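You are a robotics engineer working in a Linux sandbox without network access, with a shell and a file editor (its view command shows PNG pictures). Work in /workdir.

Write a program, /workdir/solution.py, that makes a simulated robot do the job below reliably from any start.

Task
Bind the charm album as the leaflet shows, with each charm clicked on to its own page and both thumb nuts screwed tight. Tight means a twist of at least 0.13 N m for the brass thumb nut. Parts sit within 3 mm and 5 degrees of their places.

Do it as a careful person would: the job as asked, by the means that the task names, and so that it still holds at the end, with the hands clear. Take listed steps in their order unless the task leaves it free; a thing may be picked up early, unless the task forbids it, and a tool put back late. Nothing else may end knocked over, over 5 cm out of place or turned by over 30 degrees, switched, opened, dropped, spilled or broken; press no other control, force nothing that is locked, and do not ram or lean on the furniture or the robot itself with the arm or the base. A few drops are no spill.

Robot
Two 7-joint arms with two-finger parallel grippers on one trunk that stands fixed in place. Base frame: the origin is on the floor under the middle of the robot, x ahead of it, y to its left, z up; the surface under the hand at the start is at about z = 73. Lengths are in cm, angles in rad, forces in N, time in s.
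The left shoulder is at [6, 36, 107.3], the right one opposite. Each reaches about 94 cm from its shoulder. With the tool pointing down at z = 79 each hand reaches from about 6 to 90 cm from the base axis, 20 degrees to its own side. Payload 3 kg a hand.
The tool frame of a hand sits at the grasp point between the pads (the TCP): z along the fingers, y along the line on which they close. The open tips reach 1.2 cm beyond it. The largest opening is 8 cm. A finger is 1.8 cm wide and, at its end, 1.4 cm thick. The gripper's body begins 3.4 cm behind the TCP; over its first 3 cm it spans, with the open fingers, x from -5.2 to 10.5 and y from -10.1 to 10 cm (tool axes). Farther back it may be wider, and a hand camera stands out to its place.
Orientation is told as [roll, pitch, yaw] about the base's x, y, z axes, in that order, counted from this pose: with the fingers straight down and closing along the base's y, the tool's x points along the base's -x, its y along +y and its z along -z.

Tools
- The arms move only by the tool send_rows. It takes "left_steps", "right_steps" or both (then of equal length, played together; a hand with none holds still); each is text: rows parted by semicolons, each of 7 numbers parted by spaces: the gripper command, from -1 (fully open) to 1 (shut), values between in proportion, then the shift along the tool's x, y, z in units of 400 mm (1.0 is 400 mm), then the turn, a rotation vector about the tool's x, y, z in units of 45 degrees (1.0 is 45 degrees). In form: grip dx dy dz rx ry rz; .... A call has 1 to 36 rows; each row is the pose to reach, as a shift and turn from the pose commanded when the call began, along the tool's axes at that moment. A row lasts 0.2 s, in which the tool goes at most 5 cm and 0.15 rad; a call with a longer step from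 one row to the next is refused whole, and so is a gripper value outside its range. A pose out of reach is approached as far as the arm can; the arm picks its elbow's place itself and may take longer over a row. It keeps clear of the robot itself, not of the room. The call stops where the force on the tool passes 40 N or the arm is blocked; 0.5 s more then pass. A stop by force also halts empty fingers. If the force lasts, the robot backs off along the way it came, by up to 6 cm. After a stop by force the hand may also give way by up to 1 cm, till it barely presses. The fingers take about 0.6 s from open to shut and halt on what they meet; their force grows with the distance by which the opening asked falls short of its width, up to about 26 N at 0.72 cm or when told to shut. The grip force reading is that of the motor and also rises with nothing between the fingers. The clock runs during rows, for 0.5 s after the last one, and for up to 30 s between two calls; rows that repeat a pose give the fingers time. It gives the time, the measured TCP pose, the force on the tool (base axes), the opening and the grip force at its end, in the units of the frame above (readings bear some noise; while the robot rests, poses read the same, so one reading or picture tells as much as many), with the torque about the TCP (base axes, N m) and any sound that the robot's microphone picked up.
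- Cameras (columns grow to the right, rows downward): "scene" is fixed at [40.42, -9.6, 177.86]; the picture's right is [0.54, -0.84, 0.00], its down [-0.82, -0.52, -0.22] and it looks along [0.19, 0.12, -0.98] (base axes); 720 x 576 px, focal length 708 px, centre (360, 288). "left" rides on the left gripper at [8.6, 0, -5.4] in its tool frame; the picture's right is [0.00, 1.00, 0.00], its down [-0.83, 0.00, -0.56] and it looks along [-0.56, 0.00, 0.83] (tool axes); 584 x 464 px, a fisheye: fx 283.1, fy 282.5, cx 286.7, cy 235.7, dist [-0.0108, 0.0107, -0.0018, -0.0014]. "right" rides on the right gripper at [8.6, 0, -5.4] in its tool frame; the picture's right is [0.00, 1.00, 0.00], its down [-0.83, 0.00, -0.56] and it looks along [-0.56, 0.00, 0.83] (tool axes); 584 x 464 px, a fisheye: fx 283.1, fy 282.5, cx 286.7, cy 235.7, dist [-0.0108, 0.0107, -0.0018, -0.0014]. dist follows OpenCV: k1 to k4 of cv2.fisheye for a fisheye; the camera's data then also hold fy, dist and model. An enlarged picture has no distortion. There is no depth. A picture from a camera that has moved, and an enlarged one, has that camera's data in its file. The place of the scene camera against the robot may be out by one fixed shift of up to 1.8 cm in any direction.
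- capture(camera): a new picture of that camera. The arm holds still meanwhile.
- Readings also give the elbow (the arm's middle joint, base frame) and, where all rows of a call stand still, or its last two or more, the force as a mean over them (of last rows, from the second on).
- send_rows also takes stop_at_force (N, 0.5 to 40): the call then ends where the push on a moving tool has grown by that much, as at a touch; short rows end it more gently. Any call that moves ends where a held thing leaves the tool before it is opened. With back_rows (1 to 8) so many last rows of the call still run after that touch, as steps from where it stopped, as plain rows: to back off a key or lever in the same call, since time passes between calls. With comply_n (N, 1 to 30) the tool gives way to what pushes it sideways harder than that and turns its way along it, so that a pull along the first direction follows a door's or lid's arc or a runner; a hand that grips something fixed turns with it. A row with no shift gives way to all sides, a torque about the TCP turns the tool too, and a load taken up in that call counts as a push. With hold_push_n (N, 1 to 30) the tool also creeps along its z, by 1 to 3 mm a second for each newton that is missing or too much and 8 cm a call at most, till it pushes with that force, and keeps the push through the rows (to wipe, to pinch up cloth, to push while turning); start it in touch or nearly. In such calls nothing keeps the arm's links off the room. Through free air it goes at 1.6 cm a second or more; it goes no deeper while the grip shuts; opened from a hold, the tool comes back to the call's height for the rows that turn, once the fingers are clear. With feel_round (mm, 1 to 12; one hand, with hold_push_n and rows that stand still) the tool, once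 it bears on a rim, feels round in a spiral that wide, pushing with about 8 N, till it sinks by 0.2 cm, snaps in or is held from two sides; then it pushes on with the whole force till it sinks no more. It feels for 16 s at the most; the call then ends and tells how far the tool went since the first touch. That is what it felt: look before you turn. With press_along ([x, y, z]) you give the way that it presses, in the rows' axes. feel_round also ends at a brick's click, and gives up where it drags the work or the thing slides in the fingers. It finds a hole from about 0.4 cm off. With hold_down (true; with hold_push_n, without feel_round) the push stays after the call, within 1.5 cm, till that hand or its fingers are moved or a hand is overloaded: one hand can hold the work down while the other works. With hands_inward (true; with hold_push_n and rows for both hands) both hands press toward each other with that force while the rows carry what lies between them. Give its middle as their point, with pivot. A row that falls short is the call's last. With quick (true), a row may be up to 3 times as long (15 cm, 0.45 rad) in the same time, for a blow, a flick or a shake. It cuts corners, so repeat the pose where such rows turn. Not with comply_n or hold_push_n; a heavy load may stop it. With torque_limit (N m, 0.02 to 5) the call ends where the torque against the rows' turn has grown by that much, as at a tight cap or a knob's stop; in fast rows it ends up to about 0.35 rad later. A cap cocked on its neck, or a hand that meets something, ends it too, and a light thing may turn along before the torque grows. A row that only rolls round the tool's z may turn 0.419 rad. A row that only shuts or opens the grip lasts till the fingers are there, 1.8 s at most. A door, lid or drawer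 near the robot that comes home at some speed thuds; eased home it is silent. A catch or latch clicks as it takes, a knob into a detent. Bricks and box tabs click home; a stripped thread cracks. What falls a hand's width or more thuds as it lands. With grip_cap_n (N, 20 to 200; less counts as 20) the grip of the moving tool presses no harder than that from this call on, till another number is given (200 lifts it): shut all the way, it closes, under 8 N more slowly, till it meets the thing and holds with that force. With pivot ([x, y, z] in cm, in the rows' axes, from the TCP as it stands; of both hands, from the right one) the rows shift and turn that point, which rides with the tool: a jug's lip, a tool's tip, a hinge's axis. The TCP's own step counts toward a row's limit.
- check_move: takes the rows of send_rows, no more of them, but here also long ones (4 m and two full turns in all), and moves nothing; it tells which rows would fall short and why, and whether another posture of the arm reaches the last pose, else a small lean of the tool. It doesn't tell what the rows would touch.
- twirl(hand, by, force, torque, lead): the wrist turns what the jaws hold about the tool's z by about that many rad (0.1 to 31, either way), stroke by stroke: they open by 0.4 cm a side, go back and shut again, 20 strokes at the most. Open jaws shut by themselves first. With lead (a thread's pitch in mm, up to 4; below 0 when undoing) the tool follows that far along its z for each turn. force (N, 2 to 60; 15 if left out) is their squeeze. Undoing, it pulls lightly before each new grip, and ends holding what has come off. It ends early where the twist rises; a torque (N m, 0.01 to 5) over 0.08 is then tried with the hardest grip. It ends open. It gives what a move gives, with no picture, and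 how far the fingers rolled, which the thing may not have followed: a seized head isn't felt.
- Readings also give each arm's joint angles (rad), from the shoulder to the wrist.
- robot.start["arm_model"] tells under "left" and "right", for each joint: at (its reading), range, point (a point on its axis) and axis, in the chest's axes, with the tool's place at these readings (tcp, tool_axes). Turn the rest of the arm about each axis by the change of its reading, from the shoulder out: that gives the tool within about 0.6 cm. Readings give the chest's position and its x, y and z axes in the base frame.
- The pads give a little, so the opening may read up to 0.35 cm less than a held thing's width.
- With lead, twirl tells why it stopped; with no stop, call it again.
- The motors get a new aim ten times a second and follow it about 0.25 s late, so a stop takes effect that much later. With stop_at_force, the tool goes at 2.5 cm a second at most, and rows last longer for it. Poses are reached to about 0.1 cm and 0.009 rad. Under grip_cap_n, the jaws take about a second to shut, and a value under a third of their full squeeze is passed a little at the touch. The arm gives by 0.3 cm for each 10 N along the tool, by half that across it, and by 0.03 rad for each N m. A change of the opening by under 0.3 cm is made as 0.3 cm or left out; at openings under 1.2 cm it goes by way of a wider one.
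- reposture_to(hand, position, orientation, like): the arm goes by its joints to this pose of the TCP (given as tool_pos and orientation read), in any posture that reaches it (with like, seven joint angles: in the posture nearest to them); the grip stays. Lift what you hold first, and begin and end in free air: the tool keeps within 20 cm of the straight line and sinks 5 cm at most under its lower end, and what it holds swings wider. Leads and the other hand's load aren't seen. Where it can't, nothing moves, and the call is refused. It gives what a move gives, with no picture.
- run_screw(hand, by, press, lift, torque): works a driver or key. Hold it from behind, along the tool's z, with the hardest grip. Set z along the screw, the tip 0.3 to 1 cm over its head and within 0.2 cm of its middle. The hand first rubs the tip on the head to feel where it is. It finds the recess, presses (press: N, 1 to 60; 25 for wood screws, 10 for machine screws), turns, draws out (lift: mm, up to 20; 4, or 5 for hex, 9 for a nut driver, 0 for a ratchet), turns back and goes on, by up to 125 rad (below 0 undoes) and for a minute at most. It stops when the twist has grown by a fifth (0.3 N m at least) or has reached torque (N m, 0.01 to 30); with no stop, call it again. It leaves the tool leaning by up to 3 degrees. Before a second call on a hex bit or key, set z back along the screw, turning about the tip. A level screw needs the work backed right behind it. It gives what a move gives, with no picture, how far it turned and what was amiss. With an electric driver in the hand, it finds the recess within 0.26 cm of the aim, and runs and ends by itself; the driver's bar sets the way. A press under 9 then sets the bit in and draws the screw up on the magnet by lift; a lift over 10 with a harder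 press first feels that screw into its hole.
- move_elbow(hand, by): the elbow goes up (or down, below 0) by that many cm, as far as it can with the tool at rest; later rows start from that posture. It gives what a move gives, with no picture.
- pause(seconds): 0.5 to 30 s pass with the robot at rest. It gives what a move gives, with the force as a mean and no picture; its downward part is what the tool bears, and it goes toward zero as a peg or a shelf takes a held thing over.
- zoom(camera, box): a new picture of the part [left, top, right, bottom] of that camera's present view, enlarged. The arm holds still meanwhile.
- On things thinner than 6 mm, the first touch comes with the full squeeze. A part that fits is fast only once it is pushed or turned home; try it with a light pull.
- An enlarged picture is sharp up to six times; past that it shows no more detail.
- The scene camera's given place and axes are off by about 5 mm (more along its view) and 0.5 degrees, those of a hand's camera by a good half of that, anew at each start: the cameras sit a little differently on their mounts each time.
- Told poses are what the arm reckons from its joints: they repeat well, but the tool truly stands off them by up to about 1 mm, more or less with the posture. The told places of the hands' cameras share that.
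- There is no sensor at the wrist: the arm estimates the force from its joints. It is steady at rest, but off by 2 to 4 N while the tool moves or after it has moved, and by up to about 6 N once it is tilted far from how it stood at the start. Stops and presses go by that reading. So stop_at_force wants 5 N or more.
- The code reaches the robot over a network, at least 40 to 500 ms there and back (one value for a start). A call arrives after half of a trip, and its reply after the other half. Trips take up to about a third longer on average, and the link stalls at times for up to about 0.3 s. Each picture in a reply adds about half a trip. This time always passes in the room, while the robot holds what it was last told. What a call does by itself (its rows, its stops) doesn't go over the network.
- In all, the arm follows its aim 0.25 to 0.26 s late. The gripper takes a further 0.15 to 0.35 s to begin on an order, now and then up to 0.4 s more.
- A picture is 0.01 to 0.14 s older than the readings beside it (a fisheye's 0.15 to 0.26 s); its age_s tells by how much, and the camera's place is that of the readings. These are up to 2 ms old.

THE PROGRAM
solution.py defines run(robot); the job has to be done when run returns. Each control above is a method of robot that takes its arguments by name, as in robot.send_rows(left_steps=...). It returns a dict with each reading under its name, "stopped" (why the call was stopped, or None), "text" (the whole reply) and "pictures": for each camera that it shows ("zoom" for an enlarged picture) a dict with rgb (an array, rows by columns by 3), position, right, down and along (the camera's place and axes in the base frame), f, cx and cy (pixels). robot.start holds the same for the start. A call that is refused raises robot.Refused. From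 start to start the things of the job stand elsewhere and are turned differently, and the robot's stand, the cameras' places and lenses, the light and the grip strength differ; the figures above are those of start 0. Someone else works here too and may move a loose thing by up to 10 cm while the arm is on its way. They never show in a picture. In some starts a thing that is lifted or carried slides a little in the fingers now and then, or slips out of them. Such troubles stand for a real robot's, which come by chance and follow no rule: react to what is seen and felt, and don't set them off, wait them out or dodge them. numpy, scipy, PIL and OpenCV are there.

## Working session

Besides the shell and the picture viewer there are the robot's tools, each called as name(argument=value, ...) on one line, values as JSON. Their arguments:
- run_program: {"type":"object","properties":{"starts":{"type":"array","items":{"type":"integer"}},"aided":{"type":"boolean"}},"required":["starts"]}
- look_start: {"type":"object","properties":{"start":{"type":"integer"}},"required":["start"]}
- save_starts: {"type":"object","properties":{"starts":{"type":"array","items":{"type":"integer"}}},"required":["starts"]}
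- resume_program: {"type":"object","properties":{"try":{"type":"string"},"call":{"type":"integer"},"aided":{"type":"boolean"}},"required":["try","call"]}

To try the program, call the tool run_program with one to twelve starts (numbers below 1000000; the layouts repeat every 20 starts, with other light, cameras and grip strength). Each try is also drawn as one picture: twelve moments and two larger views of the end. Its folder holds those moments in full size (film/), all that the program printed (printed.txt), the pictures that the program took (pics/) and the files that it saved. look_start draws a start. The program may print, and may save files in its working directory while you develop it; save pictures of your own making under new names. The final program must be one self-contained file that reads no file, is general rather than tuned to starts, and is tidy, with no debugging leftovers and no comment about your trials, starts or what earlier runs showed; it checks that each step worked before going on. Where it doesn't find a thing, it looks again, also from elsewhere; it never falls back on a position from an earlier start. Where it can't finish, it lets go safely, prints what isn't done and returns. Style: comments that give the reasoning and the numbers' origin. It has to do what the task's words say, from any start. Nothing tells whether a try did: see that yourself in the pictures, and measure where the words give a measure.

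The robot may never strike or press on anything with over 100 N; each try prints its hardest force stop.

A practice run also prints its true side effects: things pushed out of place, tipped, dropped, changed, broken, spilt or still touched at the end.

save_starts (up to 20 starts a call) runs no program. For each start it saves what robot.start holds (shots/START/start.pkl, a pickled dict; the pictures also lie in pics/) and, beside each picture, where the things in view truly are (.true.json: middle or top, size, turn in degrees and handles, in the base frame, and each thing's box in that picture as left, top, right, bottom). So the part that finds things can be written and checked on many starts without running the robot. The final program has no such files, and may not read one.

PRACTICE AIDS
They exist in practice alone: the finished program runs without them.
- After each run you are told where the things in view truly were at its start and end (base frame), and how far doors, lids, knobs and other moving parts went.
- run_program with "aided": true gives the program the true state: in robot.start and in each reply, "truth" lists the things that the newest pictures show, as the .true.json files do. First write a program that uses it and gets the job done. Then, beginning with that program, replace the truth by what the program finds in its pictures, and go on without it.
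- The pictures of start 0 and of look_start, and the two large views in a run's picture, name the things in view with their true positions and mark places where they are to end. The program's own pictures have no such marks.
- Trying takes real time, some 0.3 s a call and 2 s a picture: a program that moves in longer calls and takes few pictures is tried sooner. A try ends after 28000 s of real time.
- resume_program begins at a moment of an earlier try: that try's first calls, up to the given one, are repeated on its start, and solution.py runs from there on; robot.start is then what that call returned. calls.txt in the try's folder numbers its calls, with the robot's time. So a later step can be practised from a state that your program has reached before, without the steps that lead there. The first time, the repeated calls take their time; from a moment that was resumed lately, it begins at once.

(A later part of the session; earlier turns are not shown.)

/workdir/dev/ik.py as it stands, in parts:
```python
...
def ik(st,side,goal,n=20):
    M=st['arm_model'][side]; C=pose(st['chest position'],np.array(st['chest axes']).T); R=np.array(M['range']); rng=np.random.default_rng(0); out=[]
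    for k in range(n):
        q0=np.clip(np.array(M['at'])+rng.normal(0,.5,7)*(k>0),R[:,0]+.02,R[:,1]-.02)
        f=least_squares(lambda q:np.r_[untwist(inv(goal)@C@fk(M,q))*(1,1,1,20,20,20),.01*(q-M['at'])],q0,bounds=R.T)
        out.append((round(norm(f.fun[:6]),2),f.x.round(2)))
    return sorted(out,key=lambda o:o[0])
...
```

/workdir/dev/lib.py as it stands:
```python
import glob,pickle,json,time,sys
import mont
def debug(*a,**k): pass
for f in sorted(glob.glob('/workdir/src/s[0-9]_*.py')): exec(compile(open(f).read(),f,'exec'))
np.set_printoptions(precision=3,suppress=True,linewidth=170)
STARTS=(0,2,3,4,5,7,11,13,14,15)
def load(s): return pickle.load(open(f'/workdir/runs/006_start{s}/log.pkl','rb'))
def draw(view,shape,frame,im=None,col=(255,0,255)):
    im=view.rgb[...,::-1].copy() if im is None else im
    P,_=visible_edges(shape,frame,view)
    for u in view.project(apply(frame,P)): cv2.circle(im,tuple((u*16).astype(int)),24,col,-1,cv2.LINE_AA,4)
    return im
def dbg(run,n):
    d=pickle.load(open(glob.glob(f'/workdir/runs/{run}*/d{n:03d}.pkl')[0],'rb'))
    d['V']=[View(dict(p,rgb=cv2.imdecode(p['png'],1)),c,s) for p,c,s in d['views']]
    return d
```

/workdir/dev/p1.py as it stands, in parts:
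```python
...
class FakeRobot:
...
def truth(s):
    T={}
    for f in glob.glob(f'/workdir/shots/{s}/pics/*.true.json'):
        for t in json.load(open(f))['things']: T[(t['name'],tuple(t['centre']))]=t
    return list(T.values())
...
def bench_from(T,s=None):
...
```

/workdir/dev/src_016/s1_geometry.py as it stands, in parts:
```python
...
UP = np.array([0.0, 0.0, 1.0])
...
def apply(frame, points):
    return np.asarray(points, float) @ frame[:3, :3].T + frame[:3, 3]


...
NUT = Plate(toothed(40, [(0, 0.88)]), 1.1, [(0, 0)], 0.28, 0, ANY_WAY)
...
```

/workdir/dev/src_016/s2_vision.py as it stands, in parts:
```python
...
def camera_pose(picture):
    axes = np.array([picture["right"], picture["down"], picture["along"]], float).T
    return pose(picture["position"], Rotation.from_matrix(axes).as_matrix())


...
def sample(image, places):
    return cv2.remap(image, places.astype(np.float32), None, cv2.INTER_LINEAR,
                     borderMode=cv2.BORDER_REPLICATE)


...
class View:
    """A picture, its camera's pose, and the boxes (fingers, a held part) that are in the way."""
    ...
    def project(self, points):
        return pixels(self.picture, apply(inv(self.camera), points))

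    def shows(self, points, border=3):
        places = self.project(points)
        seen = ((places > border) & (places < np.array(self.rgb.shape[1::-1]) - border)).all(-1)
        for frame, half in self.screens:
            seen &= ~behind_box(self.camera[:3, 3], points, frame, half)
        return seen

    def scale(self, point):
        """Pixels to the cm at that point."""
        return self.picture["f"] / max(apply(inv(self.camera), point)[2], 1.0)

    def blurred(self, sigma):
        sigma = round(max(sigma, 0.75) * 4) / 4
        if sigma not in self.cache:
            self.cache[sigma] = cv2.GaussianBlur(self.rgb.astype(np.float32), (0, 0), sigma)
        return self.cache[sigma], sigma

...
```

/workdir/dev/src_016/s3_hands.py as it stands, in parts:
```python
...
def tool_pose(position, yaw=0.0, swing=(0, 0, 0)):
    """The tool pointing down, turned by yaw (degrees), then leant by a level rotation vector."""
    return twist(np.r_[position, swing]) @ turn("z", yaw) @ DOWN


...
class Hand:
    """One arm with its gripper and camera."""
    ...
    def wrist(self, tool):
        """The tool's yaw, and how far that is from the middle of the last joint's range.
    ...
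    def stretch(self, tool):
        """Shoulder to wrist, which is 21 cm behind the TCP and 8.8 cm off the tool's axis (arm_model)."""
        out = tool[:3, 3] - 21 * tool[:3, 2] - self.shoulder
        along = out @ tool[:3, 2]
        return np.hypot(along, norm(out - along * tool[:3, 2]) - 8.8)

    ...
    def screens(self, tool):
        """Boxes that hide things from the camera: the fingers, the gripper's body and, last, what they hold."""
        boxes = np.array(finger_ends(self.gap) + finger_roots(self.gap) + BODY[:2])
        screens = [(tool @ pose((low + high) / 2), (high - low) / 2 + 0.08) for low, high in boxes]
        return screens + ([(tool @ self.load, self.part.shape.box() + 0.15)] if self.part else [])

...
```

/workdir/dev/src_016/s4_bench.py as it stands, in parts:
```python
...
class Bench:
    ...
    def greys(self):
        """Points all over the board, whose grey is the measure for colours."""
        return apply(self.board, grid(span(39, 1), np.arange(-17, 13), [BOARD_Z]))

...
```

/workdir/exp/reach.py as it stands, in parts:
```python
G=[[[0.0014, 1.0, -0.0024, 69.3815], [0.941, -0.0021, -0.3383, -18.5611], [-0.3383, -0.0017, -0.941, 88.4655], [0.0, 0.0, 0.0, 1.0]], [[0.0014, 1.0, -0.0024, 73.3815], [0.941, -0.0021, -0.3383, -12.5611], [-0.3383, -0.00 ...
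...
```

View /workdir/v/b.png

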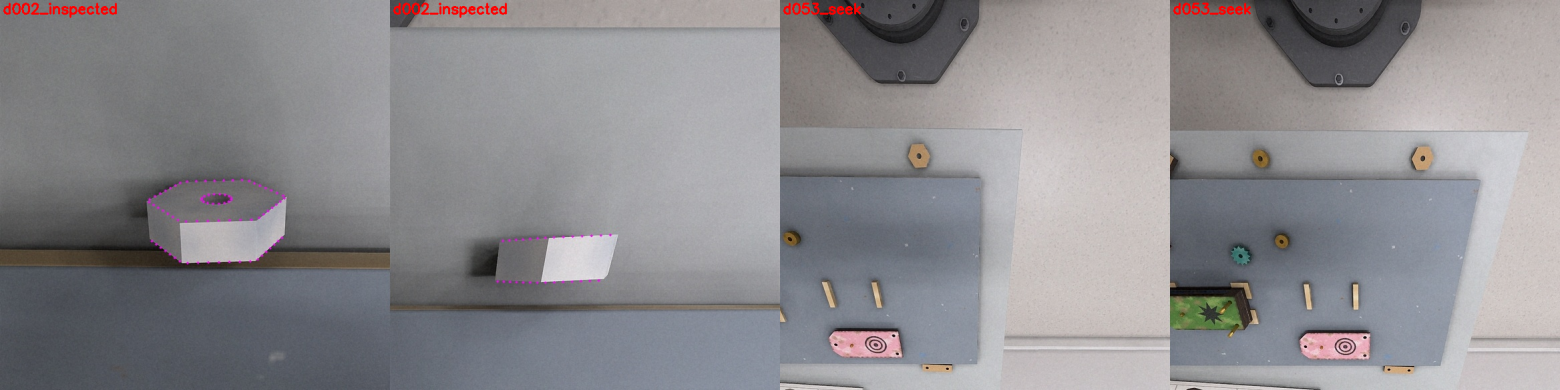

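```bash
cd /workdir && cat dev/ik.py dev/sub.py; python3 - <<'E'
import pickle,numpy as np
np.set_printoptions(precision=2,suppress=True,linewidth=170)
st=pickle.load(open('shots/0/start.pkl','rb'))
for s in('left','right'):
    m=st['arm_model'][s]
    for k,v in m.items(): print(s,k,np.array(v).round(2).tolist())
E
```

```text
from p1 import *
def restore(run,t,s):
    S=pickle.load(open(sorted(glob.glob(f'/workdir/runs/{run}/state_*.pkl'),key=lambda f:abs(int(f[-8:-4])-t))[0],'rb'))
    st=pickle.load(open(f'/workdir/shots/{s}/start.pkl','rb')); J=Job(FakeRobot(st)); b=J.bench
    b.board,b.album,b.leaflet=S['board'],S['album'],S['leaflet']
    for p,d in zip(b.parts,S['parts']): vars(p).update(d)
    for h,d in zip(J.hands,S['hands']): vars(h).update(d)
    return J,st
def fk(M,q):
    T=np.eye(4)
    for p,a,at,x in zip(M['point'],M['axis'],M['at'],q):
        T=T@pose(p)@twist(np.r_[0,0,0,np.array(a)*(x-at)])@pose(-np.array(p))
    return T@pose(M['tcp'],np.array(M['tool_axes']).T)
def ik(st,side,goal,n=20):
    M=st['arm_model'][side]; C=pose(st['chest position'],np.array(st['chest axes']).T); R=np.array(M['range']); rng=np.random.default_rng(0); out=[]
    for k in range(n):
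        q0=np.clip(np.array(M['at'])+rng.normal(0,.5,7)*(k>0),R[:,0]+.02,R[:,1]-.02)
        f=least_squares(lambda q:np.r_[untwist(inv(goal)@C@fk(M,q))*(1,1,1,20,20,20),.01*(q-M['at'])],q0,bounds=R.T)
        out.append((round(norm(f.fun[:6]),2),f.x.round(2)))
    return sorted(out,key=lambda o:o[0])
if __name__=='__main__':
    for t,n,name in((498,67,'strip'),(498,75,'pink'),(683,90,'strip')):
        J,st=restore('016_start102',t,2); d=dbg('016_start102',n); h=J.hands[0]; b=J.bench
        if name=='pink':
            p=b.pages[3]; [s for s in b.strips if not s.bound][0].bound=True
        else: p=[s for s in b.strips if not s.bound][0]; p.seat=strip_seat(3 if t<600 else 4)
        p.frame=None; h.part=p; h.load=d['load']; h.tool=d['tool']; h.width=h.gap=5.8 if n<90 else 1.8; h.beyond=[]
        w=placing(p,h,h.load,h.width,b.seat(p),b.terrain()); print(n,'seat tool',w[1][:3,3],w[1][:3,2],h.stretch(w[1]),h.wrist(w[1]),ik(st,'left',w[1],3)[0])
        feet=PAGE.holes[:2]; P=apply(b.album,np.vstack([at_height(feet,z) for z in np.linspace(max(b.stack(),2.5),POST_HEIGHT,5)]))
        o=sorted(J.vantages(h,P,w[1]),key=lambda o:o[0]+norm((o[1]-h.tool)[:3,3])/20); ter=b.terrain(); o=[x for x in o if J.clearance(h,x[1],ter)>1.5]
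        for c,tl in o[:3]: print('   ',round(c,1),tl[:3,3],round(h.stretch(tl),1),h.wrist(tl),ik(st,'left',tl,3)[0])
    print(st['arm_model']['left'])
    S=pickle.load(open('/workdir/runs/016_start102/state_0813.pkl','rb'))
    for g in S['hands'][0]['beyond']: print(g[:3,3],g[:3,2],round(h.stretch(g),1),h.wrist(g),ik(st,'left',g,3)[0])
def sub(path,a,b):
    import glob
    path=glob.glob('/workdir/src/%s*.py'%path)[0] if not path.startswith('/') else path
    s=open(path).read(); assert s.count(a)==1,(path,a,s.count(a)); open(path,'w').write(s.replace(a,b))
left at [0.15, 0.24, 0.08, 1.89, -0.02, 1.01, 0.24]
left range [[-2.86, 2.86], [-1.73, 1.73], [-2.86, 2.86], [0.1, 3.04], [-2.86, 2.86], [-0.58, 3.12], [-3.65, 2.08]]
left point [[6.0, 36.0, 0.0], [6.0, 36.0, 0.0], [13.43, 34.88, 30.69], [21.22, 33.01, 28.74], [57.14, 24.29, 15.47], [57.14, 24.29, 15.47], [65.69, 22.17, 4.78]]
left axis [[0.0, 0.0, -1.0], [0.15, 0.99, 0.0], [-0.24, 0.04, -0.97], [0.23, 0.97, -0.02], [-0.82, 0.2, 0.53], [0.24, 0.97, 0.0], [-0.0, -0.0, 1.0]]Traceback (most recent call last):
  File "<stdin>", line 6, in <module>
numpy._core._exceptions._UFuncOutputCastingError: Cannot cast ufunc 'multiply' output from dtype('float64') to dtype('bool') with casting rule 'same_kind'
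```

```bash
cd /workdir/dev && cat > ho.py <<'E'
from ik import *
st=pickle.load(open('/workdir/shots/0/start.pkl','rb'))
for side,sg in(('left',1),('right',-1)):
    h=Hand(FakeRobot(st),side)
    for x in(46,61):
        for yaw in(0,45,90,135,-45):
            g=tool_pose((x,0,88.7),yaw*sg,(-sg*np.pi/2,0,0)); o=ik(st,side,g,4)[0]
            print(side,x,yaw,'cam',g[:3,0].round(1),'stretch',round(h.stretch(g)),'wrist',np.round(h.wrist(g)),o,round(sg*(np.degrees(o[1][6])+45)))
E
python3 ho.py
```

```text
left 46 0 cam [-1.  0.  0.] stretch 38 wrist [ 0. 87.] (np.float64(0.0), array([ 0.03,  0.51,  0.36,  2.37,  1.86,  1.32, -1.34])) -32
left 46 45 cam [-0.7 -0.   0.7] stretch 38 wrist [ 45. 132.] (np.float64(0.0), array([-0.02,  0.52,  0.4 ,  2.36,  1.85,  1.3 , -0.56])) 13
left 46 90 cam [-0. -0.  1.] stretch 38 wrist [ 90. 177.] (np.float64(0.0), array([-0.06,  0.53,  0.44,  2.36,  1.84,  1.28,  0.22])) 58
left 46 135 cam [ 0.7 -0.   0.7] stretch 38 wrist [-225. -138.] (np.float64(0.0), array([-0.1 ,  0.54,  0.48,  2.36,  1.82,  1.26,  1.  ])) 102
left 46 -45 cam [-0.7  0.  -0.7] stretch 38 wrist [-45.  42.] (np.float64(0.0), array([ 0.07,  0.5 ,  0.31,  2.37,  1.87,  1.34, -2.12])) -76
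left 61 0 cam [-1.  0.  0.] stretch 52 wrist [ 0. 78.] (np.float64(0.0), array([-0.18,  0.81,  0.54,  1.9 ,  1.58,  1.14, -1.11])) -19
left 61 45 cam [-0.7 -0.   0.7] stretch 52 wrist [ 45. 123.] (np.float64(0.0), array([-0.18,  0.81,  0.54,  1.9 ,  1.58,  1.14, -0.32])) 27
left 61 90 cam [-0. -0.  1.] stretch 52 wrist [ 90. 168.] (np.float64(0.0), array([-0.18,  0.81,  0.54,  1.9 ,  1.58,  1.14,  0.47])) 72
left 61 135 cam [ 0.7 -0.   0.7] stretch 52 wrist [-225. -147.] (np.float64(0.0), array([-0.18,  0.81,  0.54,  1.9 ,  1.58,  1.14,  1.25])) 117
left 61 -45 cam [-0.7  0.  -0.7] stretch 52 wrist [-45.  33.] (np.float64(0.0), array([-0.18,  0.81,  0.54,  1.9 ,  1.58,  1.14, -1.89])) -63
right 46 0 cam [-1.  0.  0.] stretch 38 wrist [  0. -87.] (np.float64(0.0), array([ 0.03,  0.51,  0.36,  2.37,  1.86,  1.32, -1.34])) 32
right 46 45 cam [-0.7  0.   0.7] stretch 38 wrist [ -45. -132.] (np.float64(0.0), array([-0.01,  0.52,  0.39,  2.37,  1.85,  1.3 , -0.56])) -13
right 46 90 cam [-0.  0.  1.] stretch 38 wrist [ -90. -177.] (np.float64(0.0), array([-0.05,  0.52,  0.43,  2.37,  1.84,  1.28,  0.22])) -58
right 46 135 cam [0.7 0.  0.7] stretch 38 wrist [225. 138.] (np.float64(0.0), array([-0.09,  0.53,  0.47,  2.36,  1.83,  1.26,  1.  ])) -102
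right 46 -45 cam [-0.7 -0.  -0.7] stretch 38 wrist [ 45. -42.] (np.float64(0.0), array([ 0.07,  0.5 ,  0.32,  2.37,  1.87,  1.34, -2.12])) 76
right 61 0 cam [-1.  0.  0.] stretch 51 wrist [  0. -78.] (np.float64(0.0), array([-0.14,  0.79,  0.49,  1.9 ,  1.6 ,  1.17, -1.11])) 19
right 61 45 cam [-0.7  0.   0.7] stretch 51 wrist [ -45. -123.] (np.float64(0.0), array([-0.14,  0.79,  0.5 ,  1.9 ,  1.6 ,  1.17, -0.32])) -27
right 61 90 cam [-0.  0.  1.] stretch 51 wrist [ -90. -168.] (np.float64(0.0), array([-0.15,  0.79,  0.5 ,  1.9 ,  1.6 ,  1.16,  0.47])) -72
right 61 135 cam [0.7 0.  0.7] stretch 51 wrist [225. 147.] (np.float64(0.0), array([-0.15,  0.8 ,  0.51,  1.9 ,  1.6 ,  1.16,  1.25])) -117
right 61 -45 cam [-0.7 -0.  -0.7] stretch 51 wrist [ 45. -33.] (np.float64(0.0), array([-0.13,  0.79,  0.48,  1.9 ,  1.61,  1.17, -1.89])) 63
```

```bash
cd /workdir/dev && python3 t1.py 2>&1 | grep -E "ring|strip" | cut -c1-170 | awk 'NR%1==0' | head -90
```

```text
102 4 sight spine strip elev 51 [131.  98.  66.] [96. 96. 82.] raw [61.41  0.61] vs grey [52.83  0.48] grey [88.53  0.16]
102 5 held spine strip elev 40 [63. 47. 32.] [62. 58. 48.] raw [61.04  0.61] vs grey [54.18  0.38] grey [71.94  0.24]
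102 7 held spine strip elev 40 [65. 49. 34.] [87. 64. 45.] raw [61.79  0.58] vs grey [174.3    0.03] grey [59.33  0.59]
102 8 held spine strip elev 40 [63. 47. 28.] [70. 61. 34.] raw [67.19  0.74] vs grey [11.82  0.15] grey [78.29  0.66]
102 17 inspected gold ring elev 1 [120. 107.  76.] [nan nan nan] raw [73.47  0.41] vs grey [nan nan] grey [nan nan]
102 17 inspected gold ring elev 20 [58. 44. 31.] [nan nan nan] raw [62.49  0.57] vs grey [nan nan] grey [nan nan]
102 18 sight gold ring elev 58 [94. 72. 27.] [102. 108. 112.] raw [76.33  1.13] vs grey [74.43  1.21] grey [-131.52    0.09]
102 19 held gold ring elev 74 [108.  82.  33.] [108. 109. 107.] raw [75.19  1.1 ] vs grey [74.72  1.09] grey [135.7    0.01]
102 20 inspected gold ring elev 71 [129.  99.  42.] [ 93.  98. 101.] raw [75.27  1.02] vs grey [73.22  1.09] grey [-134.      0.08]
102 20 inspected gold ring elev 69 [159. 125.  54.] [83. 87. 87.] raw [76.04  1.  ] vs grey [73.74  1.03] grey [-152.94    0.06]
102 21 sight gold ring elev 48 [190. 150.  71.] [101. 104.  95.] raw [74.49  0.89] vs grey [71.09  0.83] grey [112.75   0.08]
102 22 held gold ring elev 36 [97. 72. 31.] [95. 89. 95.] raw [73.63  1.04] vs grey [77.37  1.05] grey [-25.63   0.07]
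102 24 held gold ring elev 36 [105.  78.  34.] [84. 84. 92.] raw [73.01  1.02] vs grey [74.36  1.09] grey [-88.77   0.08]
102 25 held gold ring elev 36 [115.  84.  37.] [63. 63. 64.] raw [72.21  1.03] vs grey [72.45  1.04] grey [-46.45   0.01]
102 27 sight spine strip elev 48 [144. 112.  77.] [109. 114. 121.] raw [62.92  0.56] vs grey [62.9   0.64] grey [-117.2     0.09]
102 28 held spine strip elev 35 [90. 68. 47.] [92. 95. 66.] raw [60.74  0.58] vs grey [27.19  0.35] grey [95.12  0.34]
104 3 inspected gold ring elev 69 [131.  94.  38.] [96. 95. 90.] raw [73.15  1.12] vs grey [72.97  1.06] grey [76.02  0.07]
104 3 inspected gold ring elev 60 [205. 159.  69.] [97. 98. 95.] raw [75.06  1.  ] vs grey [73.88  0.98] grey [128.51   0.03]
104 9 inspected spine strip elev 70 [149. 113.  75.] [87. 90. 75.] raw [63.26  0.62] vs grey [51.4   0.49] grey [98.66  0.17]
104 9 inspected spine strip elev 60 [159. 120.  80.] [111. 112. 107.] raw [62.43  0.62] vs grey [59.13  0.59] grey [108.67   0.05]
104 10 sight spine strip elev 49 [110.  81.  52.] [89. 86. 78.] raw [62.63  0.66] vs grey [59.95  0.55] grey [75.14  0.12]
104 11 held spine strip elev 37 [79. 57. 36.] [100. 101.  99.] raw [62.78  0.7 ] vs grey [61.37  0.69] grey [129.36   0.02]
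104 13 held spine strip elev 37 [85. 63. 41.] [110. 110. 104.] raw [62.37  0.66] vs grey [59.84  0.61] grey [89.7   0.06]
104 14 held spine strip elev 37 [77. 56. 35.] [86. 81. 50.] raw [63.18  0.7 ] vs grey [23.27  0.28] grey [83.64  0.52]
104 22 sight gold ring elev 50 [198. 151.  65.] [97. 99. 86.] raw [74.43  1.02] vs grey [70.84  0.89] grey [98.6   0.14]
104 23 held gold ring elev 38 [128.  93.  39.] [98. 88. 64.] raw [72.68  1.07] vs grey [73.    0.68] grey [72.12  0.39]
104 25 held gold ring elev 38 [135.  99.  41.] [65. 78. 69.] raw [73.35  1.07] vs grey [63.48  1.11] grey [169.93   0.19]
104 26 held gold ring elev 38 [155. 114.  49.] [66. 72. 58.] raw [73.04  1.05] vs grey [65.18  0.92] grey [115.16   0.19]
104 28 sight spine strip elev 50 [119.  89.  57.] [102. 101.  94.] raw [63.01  0.65] vs grey [60.31  0.58] grey [83.13  0.08]
104 29 held spine strip elev 36 [91. 67. 43.] [120. 122. 122.] raw [62.65  0.67] vs grey [61.97  0.68] grey [-153.39    0.01]
100 2 sight spine strip elev 51 [142. 114.  83.] [104.  87.  83.] raw [62.71  0.48] vs grey [82.42  0.29] grey [37.27  0.23]
100 3 held spine strip elev 39 [95. 76. 55.] [97. 86. 95.] raw [62.56  0.48] vs grey [77.26  0.47] grey [-16.79   0.12]
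100 5 held spine strip elev 39 [96. 77. 56.] [114. 123. 128.] raw [62.61  0.48] vs grey [59.83  0.59] grey [-132.16    0.11]
100 6 held spine strip elev 39 [92. 75. 55.] [89. 83. 65.] raw [63.23  0.46] vs grey [43.3  0.2] grey [76.9   0.28]
100 14 sight gold ring elev 51 [168. 136.  65.] [86. 94. 93.] raw [76.    0.87] vs grey [71.35  0.92] grey [-162.64    0.09]
100 15 held gold ring elev 39 [146. 118.  57.] [102. 105.  80.] raw [75.47  0.85] vs grey [67.07  0.62] grey [96.04  0.26]
100 17 held gold ring elev 39 [159. 129.  64.] [ 77.  97. 107.] raw [75.4   0.83] vs grey [66.75  1.1 ] grey [-137.08    0.31]
100 18 held gold ring elev 39 [151. 123.  60.] [61. 80. 60.] raw [75.95  0.85] vs grey [53.78  0.82] grey [149.94   0.32]
100 23 inspected spine strip elev 70 [145. 117.  85.] [85. 91. 95.] raw [62.94  0.48] vs grey [60.34  0.57] grey [-132.58    0.1 ]
100 23 inspected spine strip elev 60 [157. 127.  92.] [106. 114. 116.] raw [63.12  0.48] vs grey [59.01  0.56] grey [-142.5     0.09]
100 24 sight spine strip elev 48 [148. 118.  86.] [86. 92. 93.] raw [62.22  0.49] vs grey [57.94  0.56] grey [-150.65    0.08]
100 25 held spine strip elev 37 [114.  90.  66.] [101. 101.  97.] raw [60.55  0.49] vs grey [57.59  0.46] grey [93.85  0.04]
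100 27 held spine strip elev 37 [120.  94.  69.] [ 93.  94. 101.] raw [61.01  0.5 ] vs grey [64.58  0.57] grey [-92.58   0.08]
100 28 held spine strip elev 37 [112.  88.  64.] [87. 82. 82.] raw [60.84  0.5 ] vs grey [66.64  0.44] grey [22.96  0.07]
113 1 inspected spine strip elev 90 [185. 144.  99.] [87. 88. 86.] raw [63.16  0.56] vs grey [60.69  0.55] grey [136.11   0.02]
113 1 inspected spine strip elev 61 [191. 149. 103.] [139. 141. 138.] raw [63.3   0.55] vs grey [61.5   0.55] grey [130.4    0.02]
113 3 inspected spine strip elev 41 [145. 113.  81.] [117. 123. 133.] raw [61.78  0.52] vs grey [61.62  0.63] grey [-119.09    0.11]
113 3 inspected spine strip elev 43 [109.  85.  59.] [110. 116. 127.] raw [61.85  0.55] vs grey [62.48  0.67] grey [-114.77    0.13]
113 4 sight spine strip elev 41 [193. 150. 102.] [160. 160. 162.] raw [63.45  0.57] vs grey [63.8   0.59] grey [-104.29    0.02]
113 5 held spine strip elev 27 [138. 105.  72.] [183. 182. 172.] raw [61.68  0.59] vs grey [58.92  0.53] grey [85.97  0.06]
113 7 held spine strip elev 27 [153. 116.  80.] [172. 171. 171.] raw [61.22  0.58] vs grey [61.71  0.58] grey [25.36  0.01]
113 8 held spine strip elev 27 [148. 112.  77.] [188. 180. 124.] raw [61.16  0.58] vs grey [25.65  0.26] grey [83.79  0.39]
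113 16 sight gold ring elev 50 [255. 217. 101.] [114. 107.  88.] raw [79.23  0.86] vs grey [80.96  0.63] grey [74.67  0.24]
113 17 held gold ring elev 38 [185. 138.  62.] [171. 141.  83.] raw [72.58  0.98] vs grey [72.23  0.33] grey [72.76  0.65]
113 19 held gold ring elev 38 [188. 139.  63.] [112. 126. 109.] raw [72.52  0.99] vs grey [64.26  0.95] grey [143.81   0.14]
113 20 held gold ring elev 38 [195. 146.  66.] [100. 126.  66.] raw [72.9   0.98] vs grey [37.54  0.66] grey [113.28   0.59]
113 22 sight spine strip elev 50 [158. 126.  90.] [ 91.  95. 100.] raw [62.96  0.5 ] vs grey [62.18  0.58] grey [-122.32    0.09]
113 23 held spine strip elev 38 [109.  85.  62.] [ 94.  97. 101.] raw [60.61  0.51] vs grey [61.15  0.56] grey [-114.1     0.06]
113 25 held spine strip elev 38 [129.  99.  73.] [92. 94. 98.] raw [59.89  0.51] vs grey [61.23  0.56] grey [-105.55    0.05]
113 26 held spine strip elev 38 [124.  95.  70.] [93. 84. 81.] raw [59.63  0.52] vs grey [65.04  0.4 ] grey [42.55  0.13]
```

```bash
cd /workdir/dev && ls ../shots | tr '\n' ' '; cat > t2.py <<'E'
from p1 import *
import collections
def hs(c): r,g,b=np.log(c); x,y=r-g,(r+g)/2-b; return np.array([np.degrees(np.arctan2(y,x)),np.hypot(x,y)])
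R=collections.defaultdict(list)
for s in sorted(int(x) for x in __import__('os').listdir('/workdir/shots')):
    st=pickle.load(open(f'/workdir/shots/{s}/start.pkl','rb'))
    try: b=bench_from(truth(s),s%20)
    except Exception as e: print(s,e); continue
    for side in('left','right'):
        p=st['pictures'][side]; h=Hand(FakeRobot(st),side); v=View(p,camera_pose(p),h.screens(h.tool)); G=b.greys(); G=G[v.shows(G)]
        if len(G)<100: continue
        grey=np.median(sample(v.blurred(1)[0],v.project(G)[None]),(0,1))+1; out=[]
        for q in b.parts:
            if q.frame is None or getattr(q,'tilt',0)%180: continue
            P=apply(q.frame,q.shape.solid*(.55,.55,0)+UP*q.shape.thick/2)
            if not v.shows(P).all() or v.scale(P[0])<6 or norm(P[0]-v.camera[:3,3])>48: continue
            c=np.median(sample(v.blurred(.75)[0],v.project(P)[None])[0],0)+1
            R[q.colour+('N' if q.shape is NUT else '')].append(np.r_[hs(c),hs(c/grey),(c/grey).mean()])
            if q.colour=='wood': out.append(hs(c))
        print(s,side,grey.round(),hs(grey).round(2),np.median(out,0).round(2) if out else '')
for k,x in R.items():
    x=np.array(x); print(k,len(x),'raw hue',np.percentile(x[:,0],[3,50,97]).round(),'sat',np.percentile(x[:,1],[3,50,97]).round(2),'| rel hue',np.percentile(x[:,2],[3,50,97]).round(),'sat',np.percentile(x[:,3],[3,50,97]).round(2),'light',np.percentile(x[:,4],[3,50,97]).round(2))
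E
python3 t2.py
```

```text
0 1 10 11 12 13 14 15 16 17 18 19 2 3 4 5 6 7 8 9 0 left [114. 110. 106.] [51.58  0.07] [62.22  0.63]
0 right [108. 107. 107.] [43.45  0.  ] 
1 left [109. 115. 118.] [-136.72    0.08] [65.99  0.49]
1 right [141. 143. 148.] [-109.83    0.04] [62.33  0.52]
2 left [112. 123. 129.] [-133.68    0.13] [66.34  0.45]
2 right [114. 116. 114.] [160.77   0.02] [63.    0.58]
3 left [116. 116. 112.] [92.    0.04] [65.18  0.59]
3 right [130. 132. 130.] [155.03   0.02] [65.38  0.54]
4 left [134. 136. 139.] [-117.22    0.04] [62.69  0.53]
4 right [115. 116. 118.] [-107.79    0.02] [62.45  0.58]
5 left [111. 112. 110.] [119.89   0.01] [64.54  0.56]
5 right [103. 107. 104.] [162.62   0.04] [66.65  0.58]
6 left [108. 120. 129.] [-130.05    0.16] [68.21  0.42]
6 right [127. 134. 136.] [-139.85    0.07] [65.23  0.5 ]
7 left [110. 112. 114.] [-114.58    0.03] [61.75  0.5 ]
7 right [108. 109. 114.] [-99.59   0.05] [60.64  0.51]
8 left [121. 128. 135.] [-127.25    0.1 ] [66.06  0.45]
8 right [115. 114. 114.] [56.72  0.01] [63.29  0.58]
9 left [116. 120. 126.] [-115.54    0.07] [63.56  0.45]
9 right [129. 133. 139.] [-117.64    0.06] [62.9   0.49]
10 left [133. 139. 143.] [-129.78    0.07] [64.51  0.49]
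10 right [103. 102. 102.] [22.14  0.01] [62.21  0.58]
11 left [102. 108. 114.] [-124.61    0.1 ] [63.83  0.44]
11 right [ 99. 106. 119.] [-115.97    0.17] [61.52  0.39]
12 left [150. 157. 165.] [-119.4     0.08] [63.4   0.47]
12 right [106. 110. 118.] [-115.46    0.1 ] [62.47  0.49]
13 left [110. 116. 119.] [-133.17    0.07] [64.56  0.49]
13 right [112. 115. 118.] [-125.87    0.05] [63.09  0.53]
14 left [122. 129. 138.] [-121.27    0.11] [64.81  0.45]
14 right [129. 133. 142.] [-111.54    0.09] [62.25  0.48]
15 left [96. 94. 92.] [58.19  0.03] [60.05  0.5 ]
15 right [121. 125. 125.] [-154.3     0.03] [63.21  0.54]
16 left [100. 107. 118.] [-116.4     0.15] [63.29  0.44]
16 right [120. 118. 121.] [-47.27   0.02] [59.5   0.54]
17 left [129. 128. 128.] [37.69  0.01] [63.39  0.58]
17 right [130. 129. 128.] [41.31  0.02] [62.86  0.59]
18 left [ 89.  94. 103.] [-115.38    0.13] [62.01  0.45]
18 right [110. 110. 112.] [-69.94   0.02] [60.64  0.5 ]
19 left [121. 130. 147.] [-113.74    0.17] [60.03  0.38]
19 right [117. 128. 143.] [-119.83    0.18] 
yellow 20 raw hue [75. 78. 80.] sat [1.08 1.2  1.37] | rel hue [75. 76. 78.] sat [1.16 1.26 1.38] light [1.03 1.15 1.26]
pink 19 raw hue [12. 19. 28.] sat [0.25 0.36 0.48] | rel hue [23. 26. 27.] sat [0.31 0.44 0.47] light [1.32 1.52 1.62]
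brass 19 raw hue [69. 74. 80.] sat [0.65 0.88 1.01] | rel hue [69. 73. 78.] sat [0.7  0.93 1.02] light [0.84 1.09 1.35]
white 21 raw hue [-143.   47.   87.] sat [0.   0.04 0.11] | rel hue [46. 56. 67.] sat [0.04 0.08 0.12] light [1.57 1.82 2.21]
wood 108 raw hue [60. 63. 67.] sat [0.38 0.49 0.62] | rel hue [61. 63. 64.] sat [0.48 0.56 0.6 ] light [0.95 1.15 1.37]
blue 16 raw hue [-130. -125. -122.] sat [0.49 0.54 0.65] | rel hue [-130. -125. -124.] sat [0.47 0.51 0.55] light [0.83 0.89 0.93]
green 20 raw hue [113. 119. 135.] sat [0.43 0.51 0.61] | rel hue [114. 116. 118.] sat [0.47 0.53 0.6 ] light [0.64 0.76 0.85]
black 20 raw hue [35. 55. 65.] sat [0.07 0.21 0.28] | rel hue [45. 56. 60.] sat [0.15 0.24 0.28] light [0.52 0.59 0.66]
brassN 24 raw hue [65. 73. 78.] sat [0.48 0.81 0.96] | rel hue [66. 72. 75.] sat [0.54 0.85 0.97] light [0.71 1.01 1.46]
purple 17 raw hue [-60. -44. -38.] sat [0.38 0.43 0.5 ] | rel hue [-42. -39. -36.] sat [0.35 0.42 0.45] light [0.79 0.9  0.99]
red 17 raw hue [28. 31. 33.] sat [0.93 1.24 1.32] | rel hue [31. 32. 33.] sat [1.01 1.25 1.35] light [0.55 0.69 0.75]
teal 17 raw hue [-162. -158. -154.] sat [0.56 0.64 0.71] | rel hue [-162. -162. -160.] sat [0.52 0.57 0.61] light [0.89 1.04 1.19]
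```

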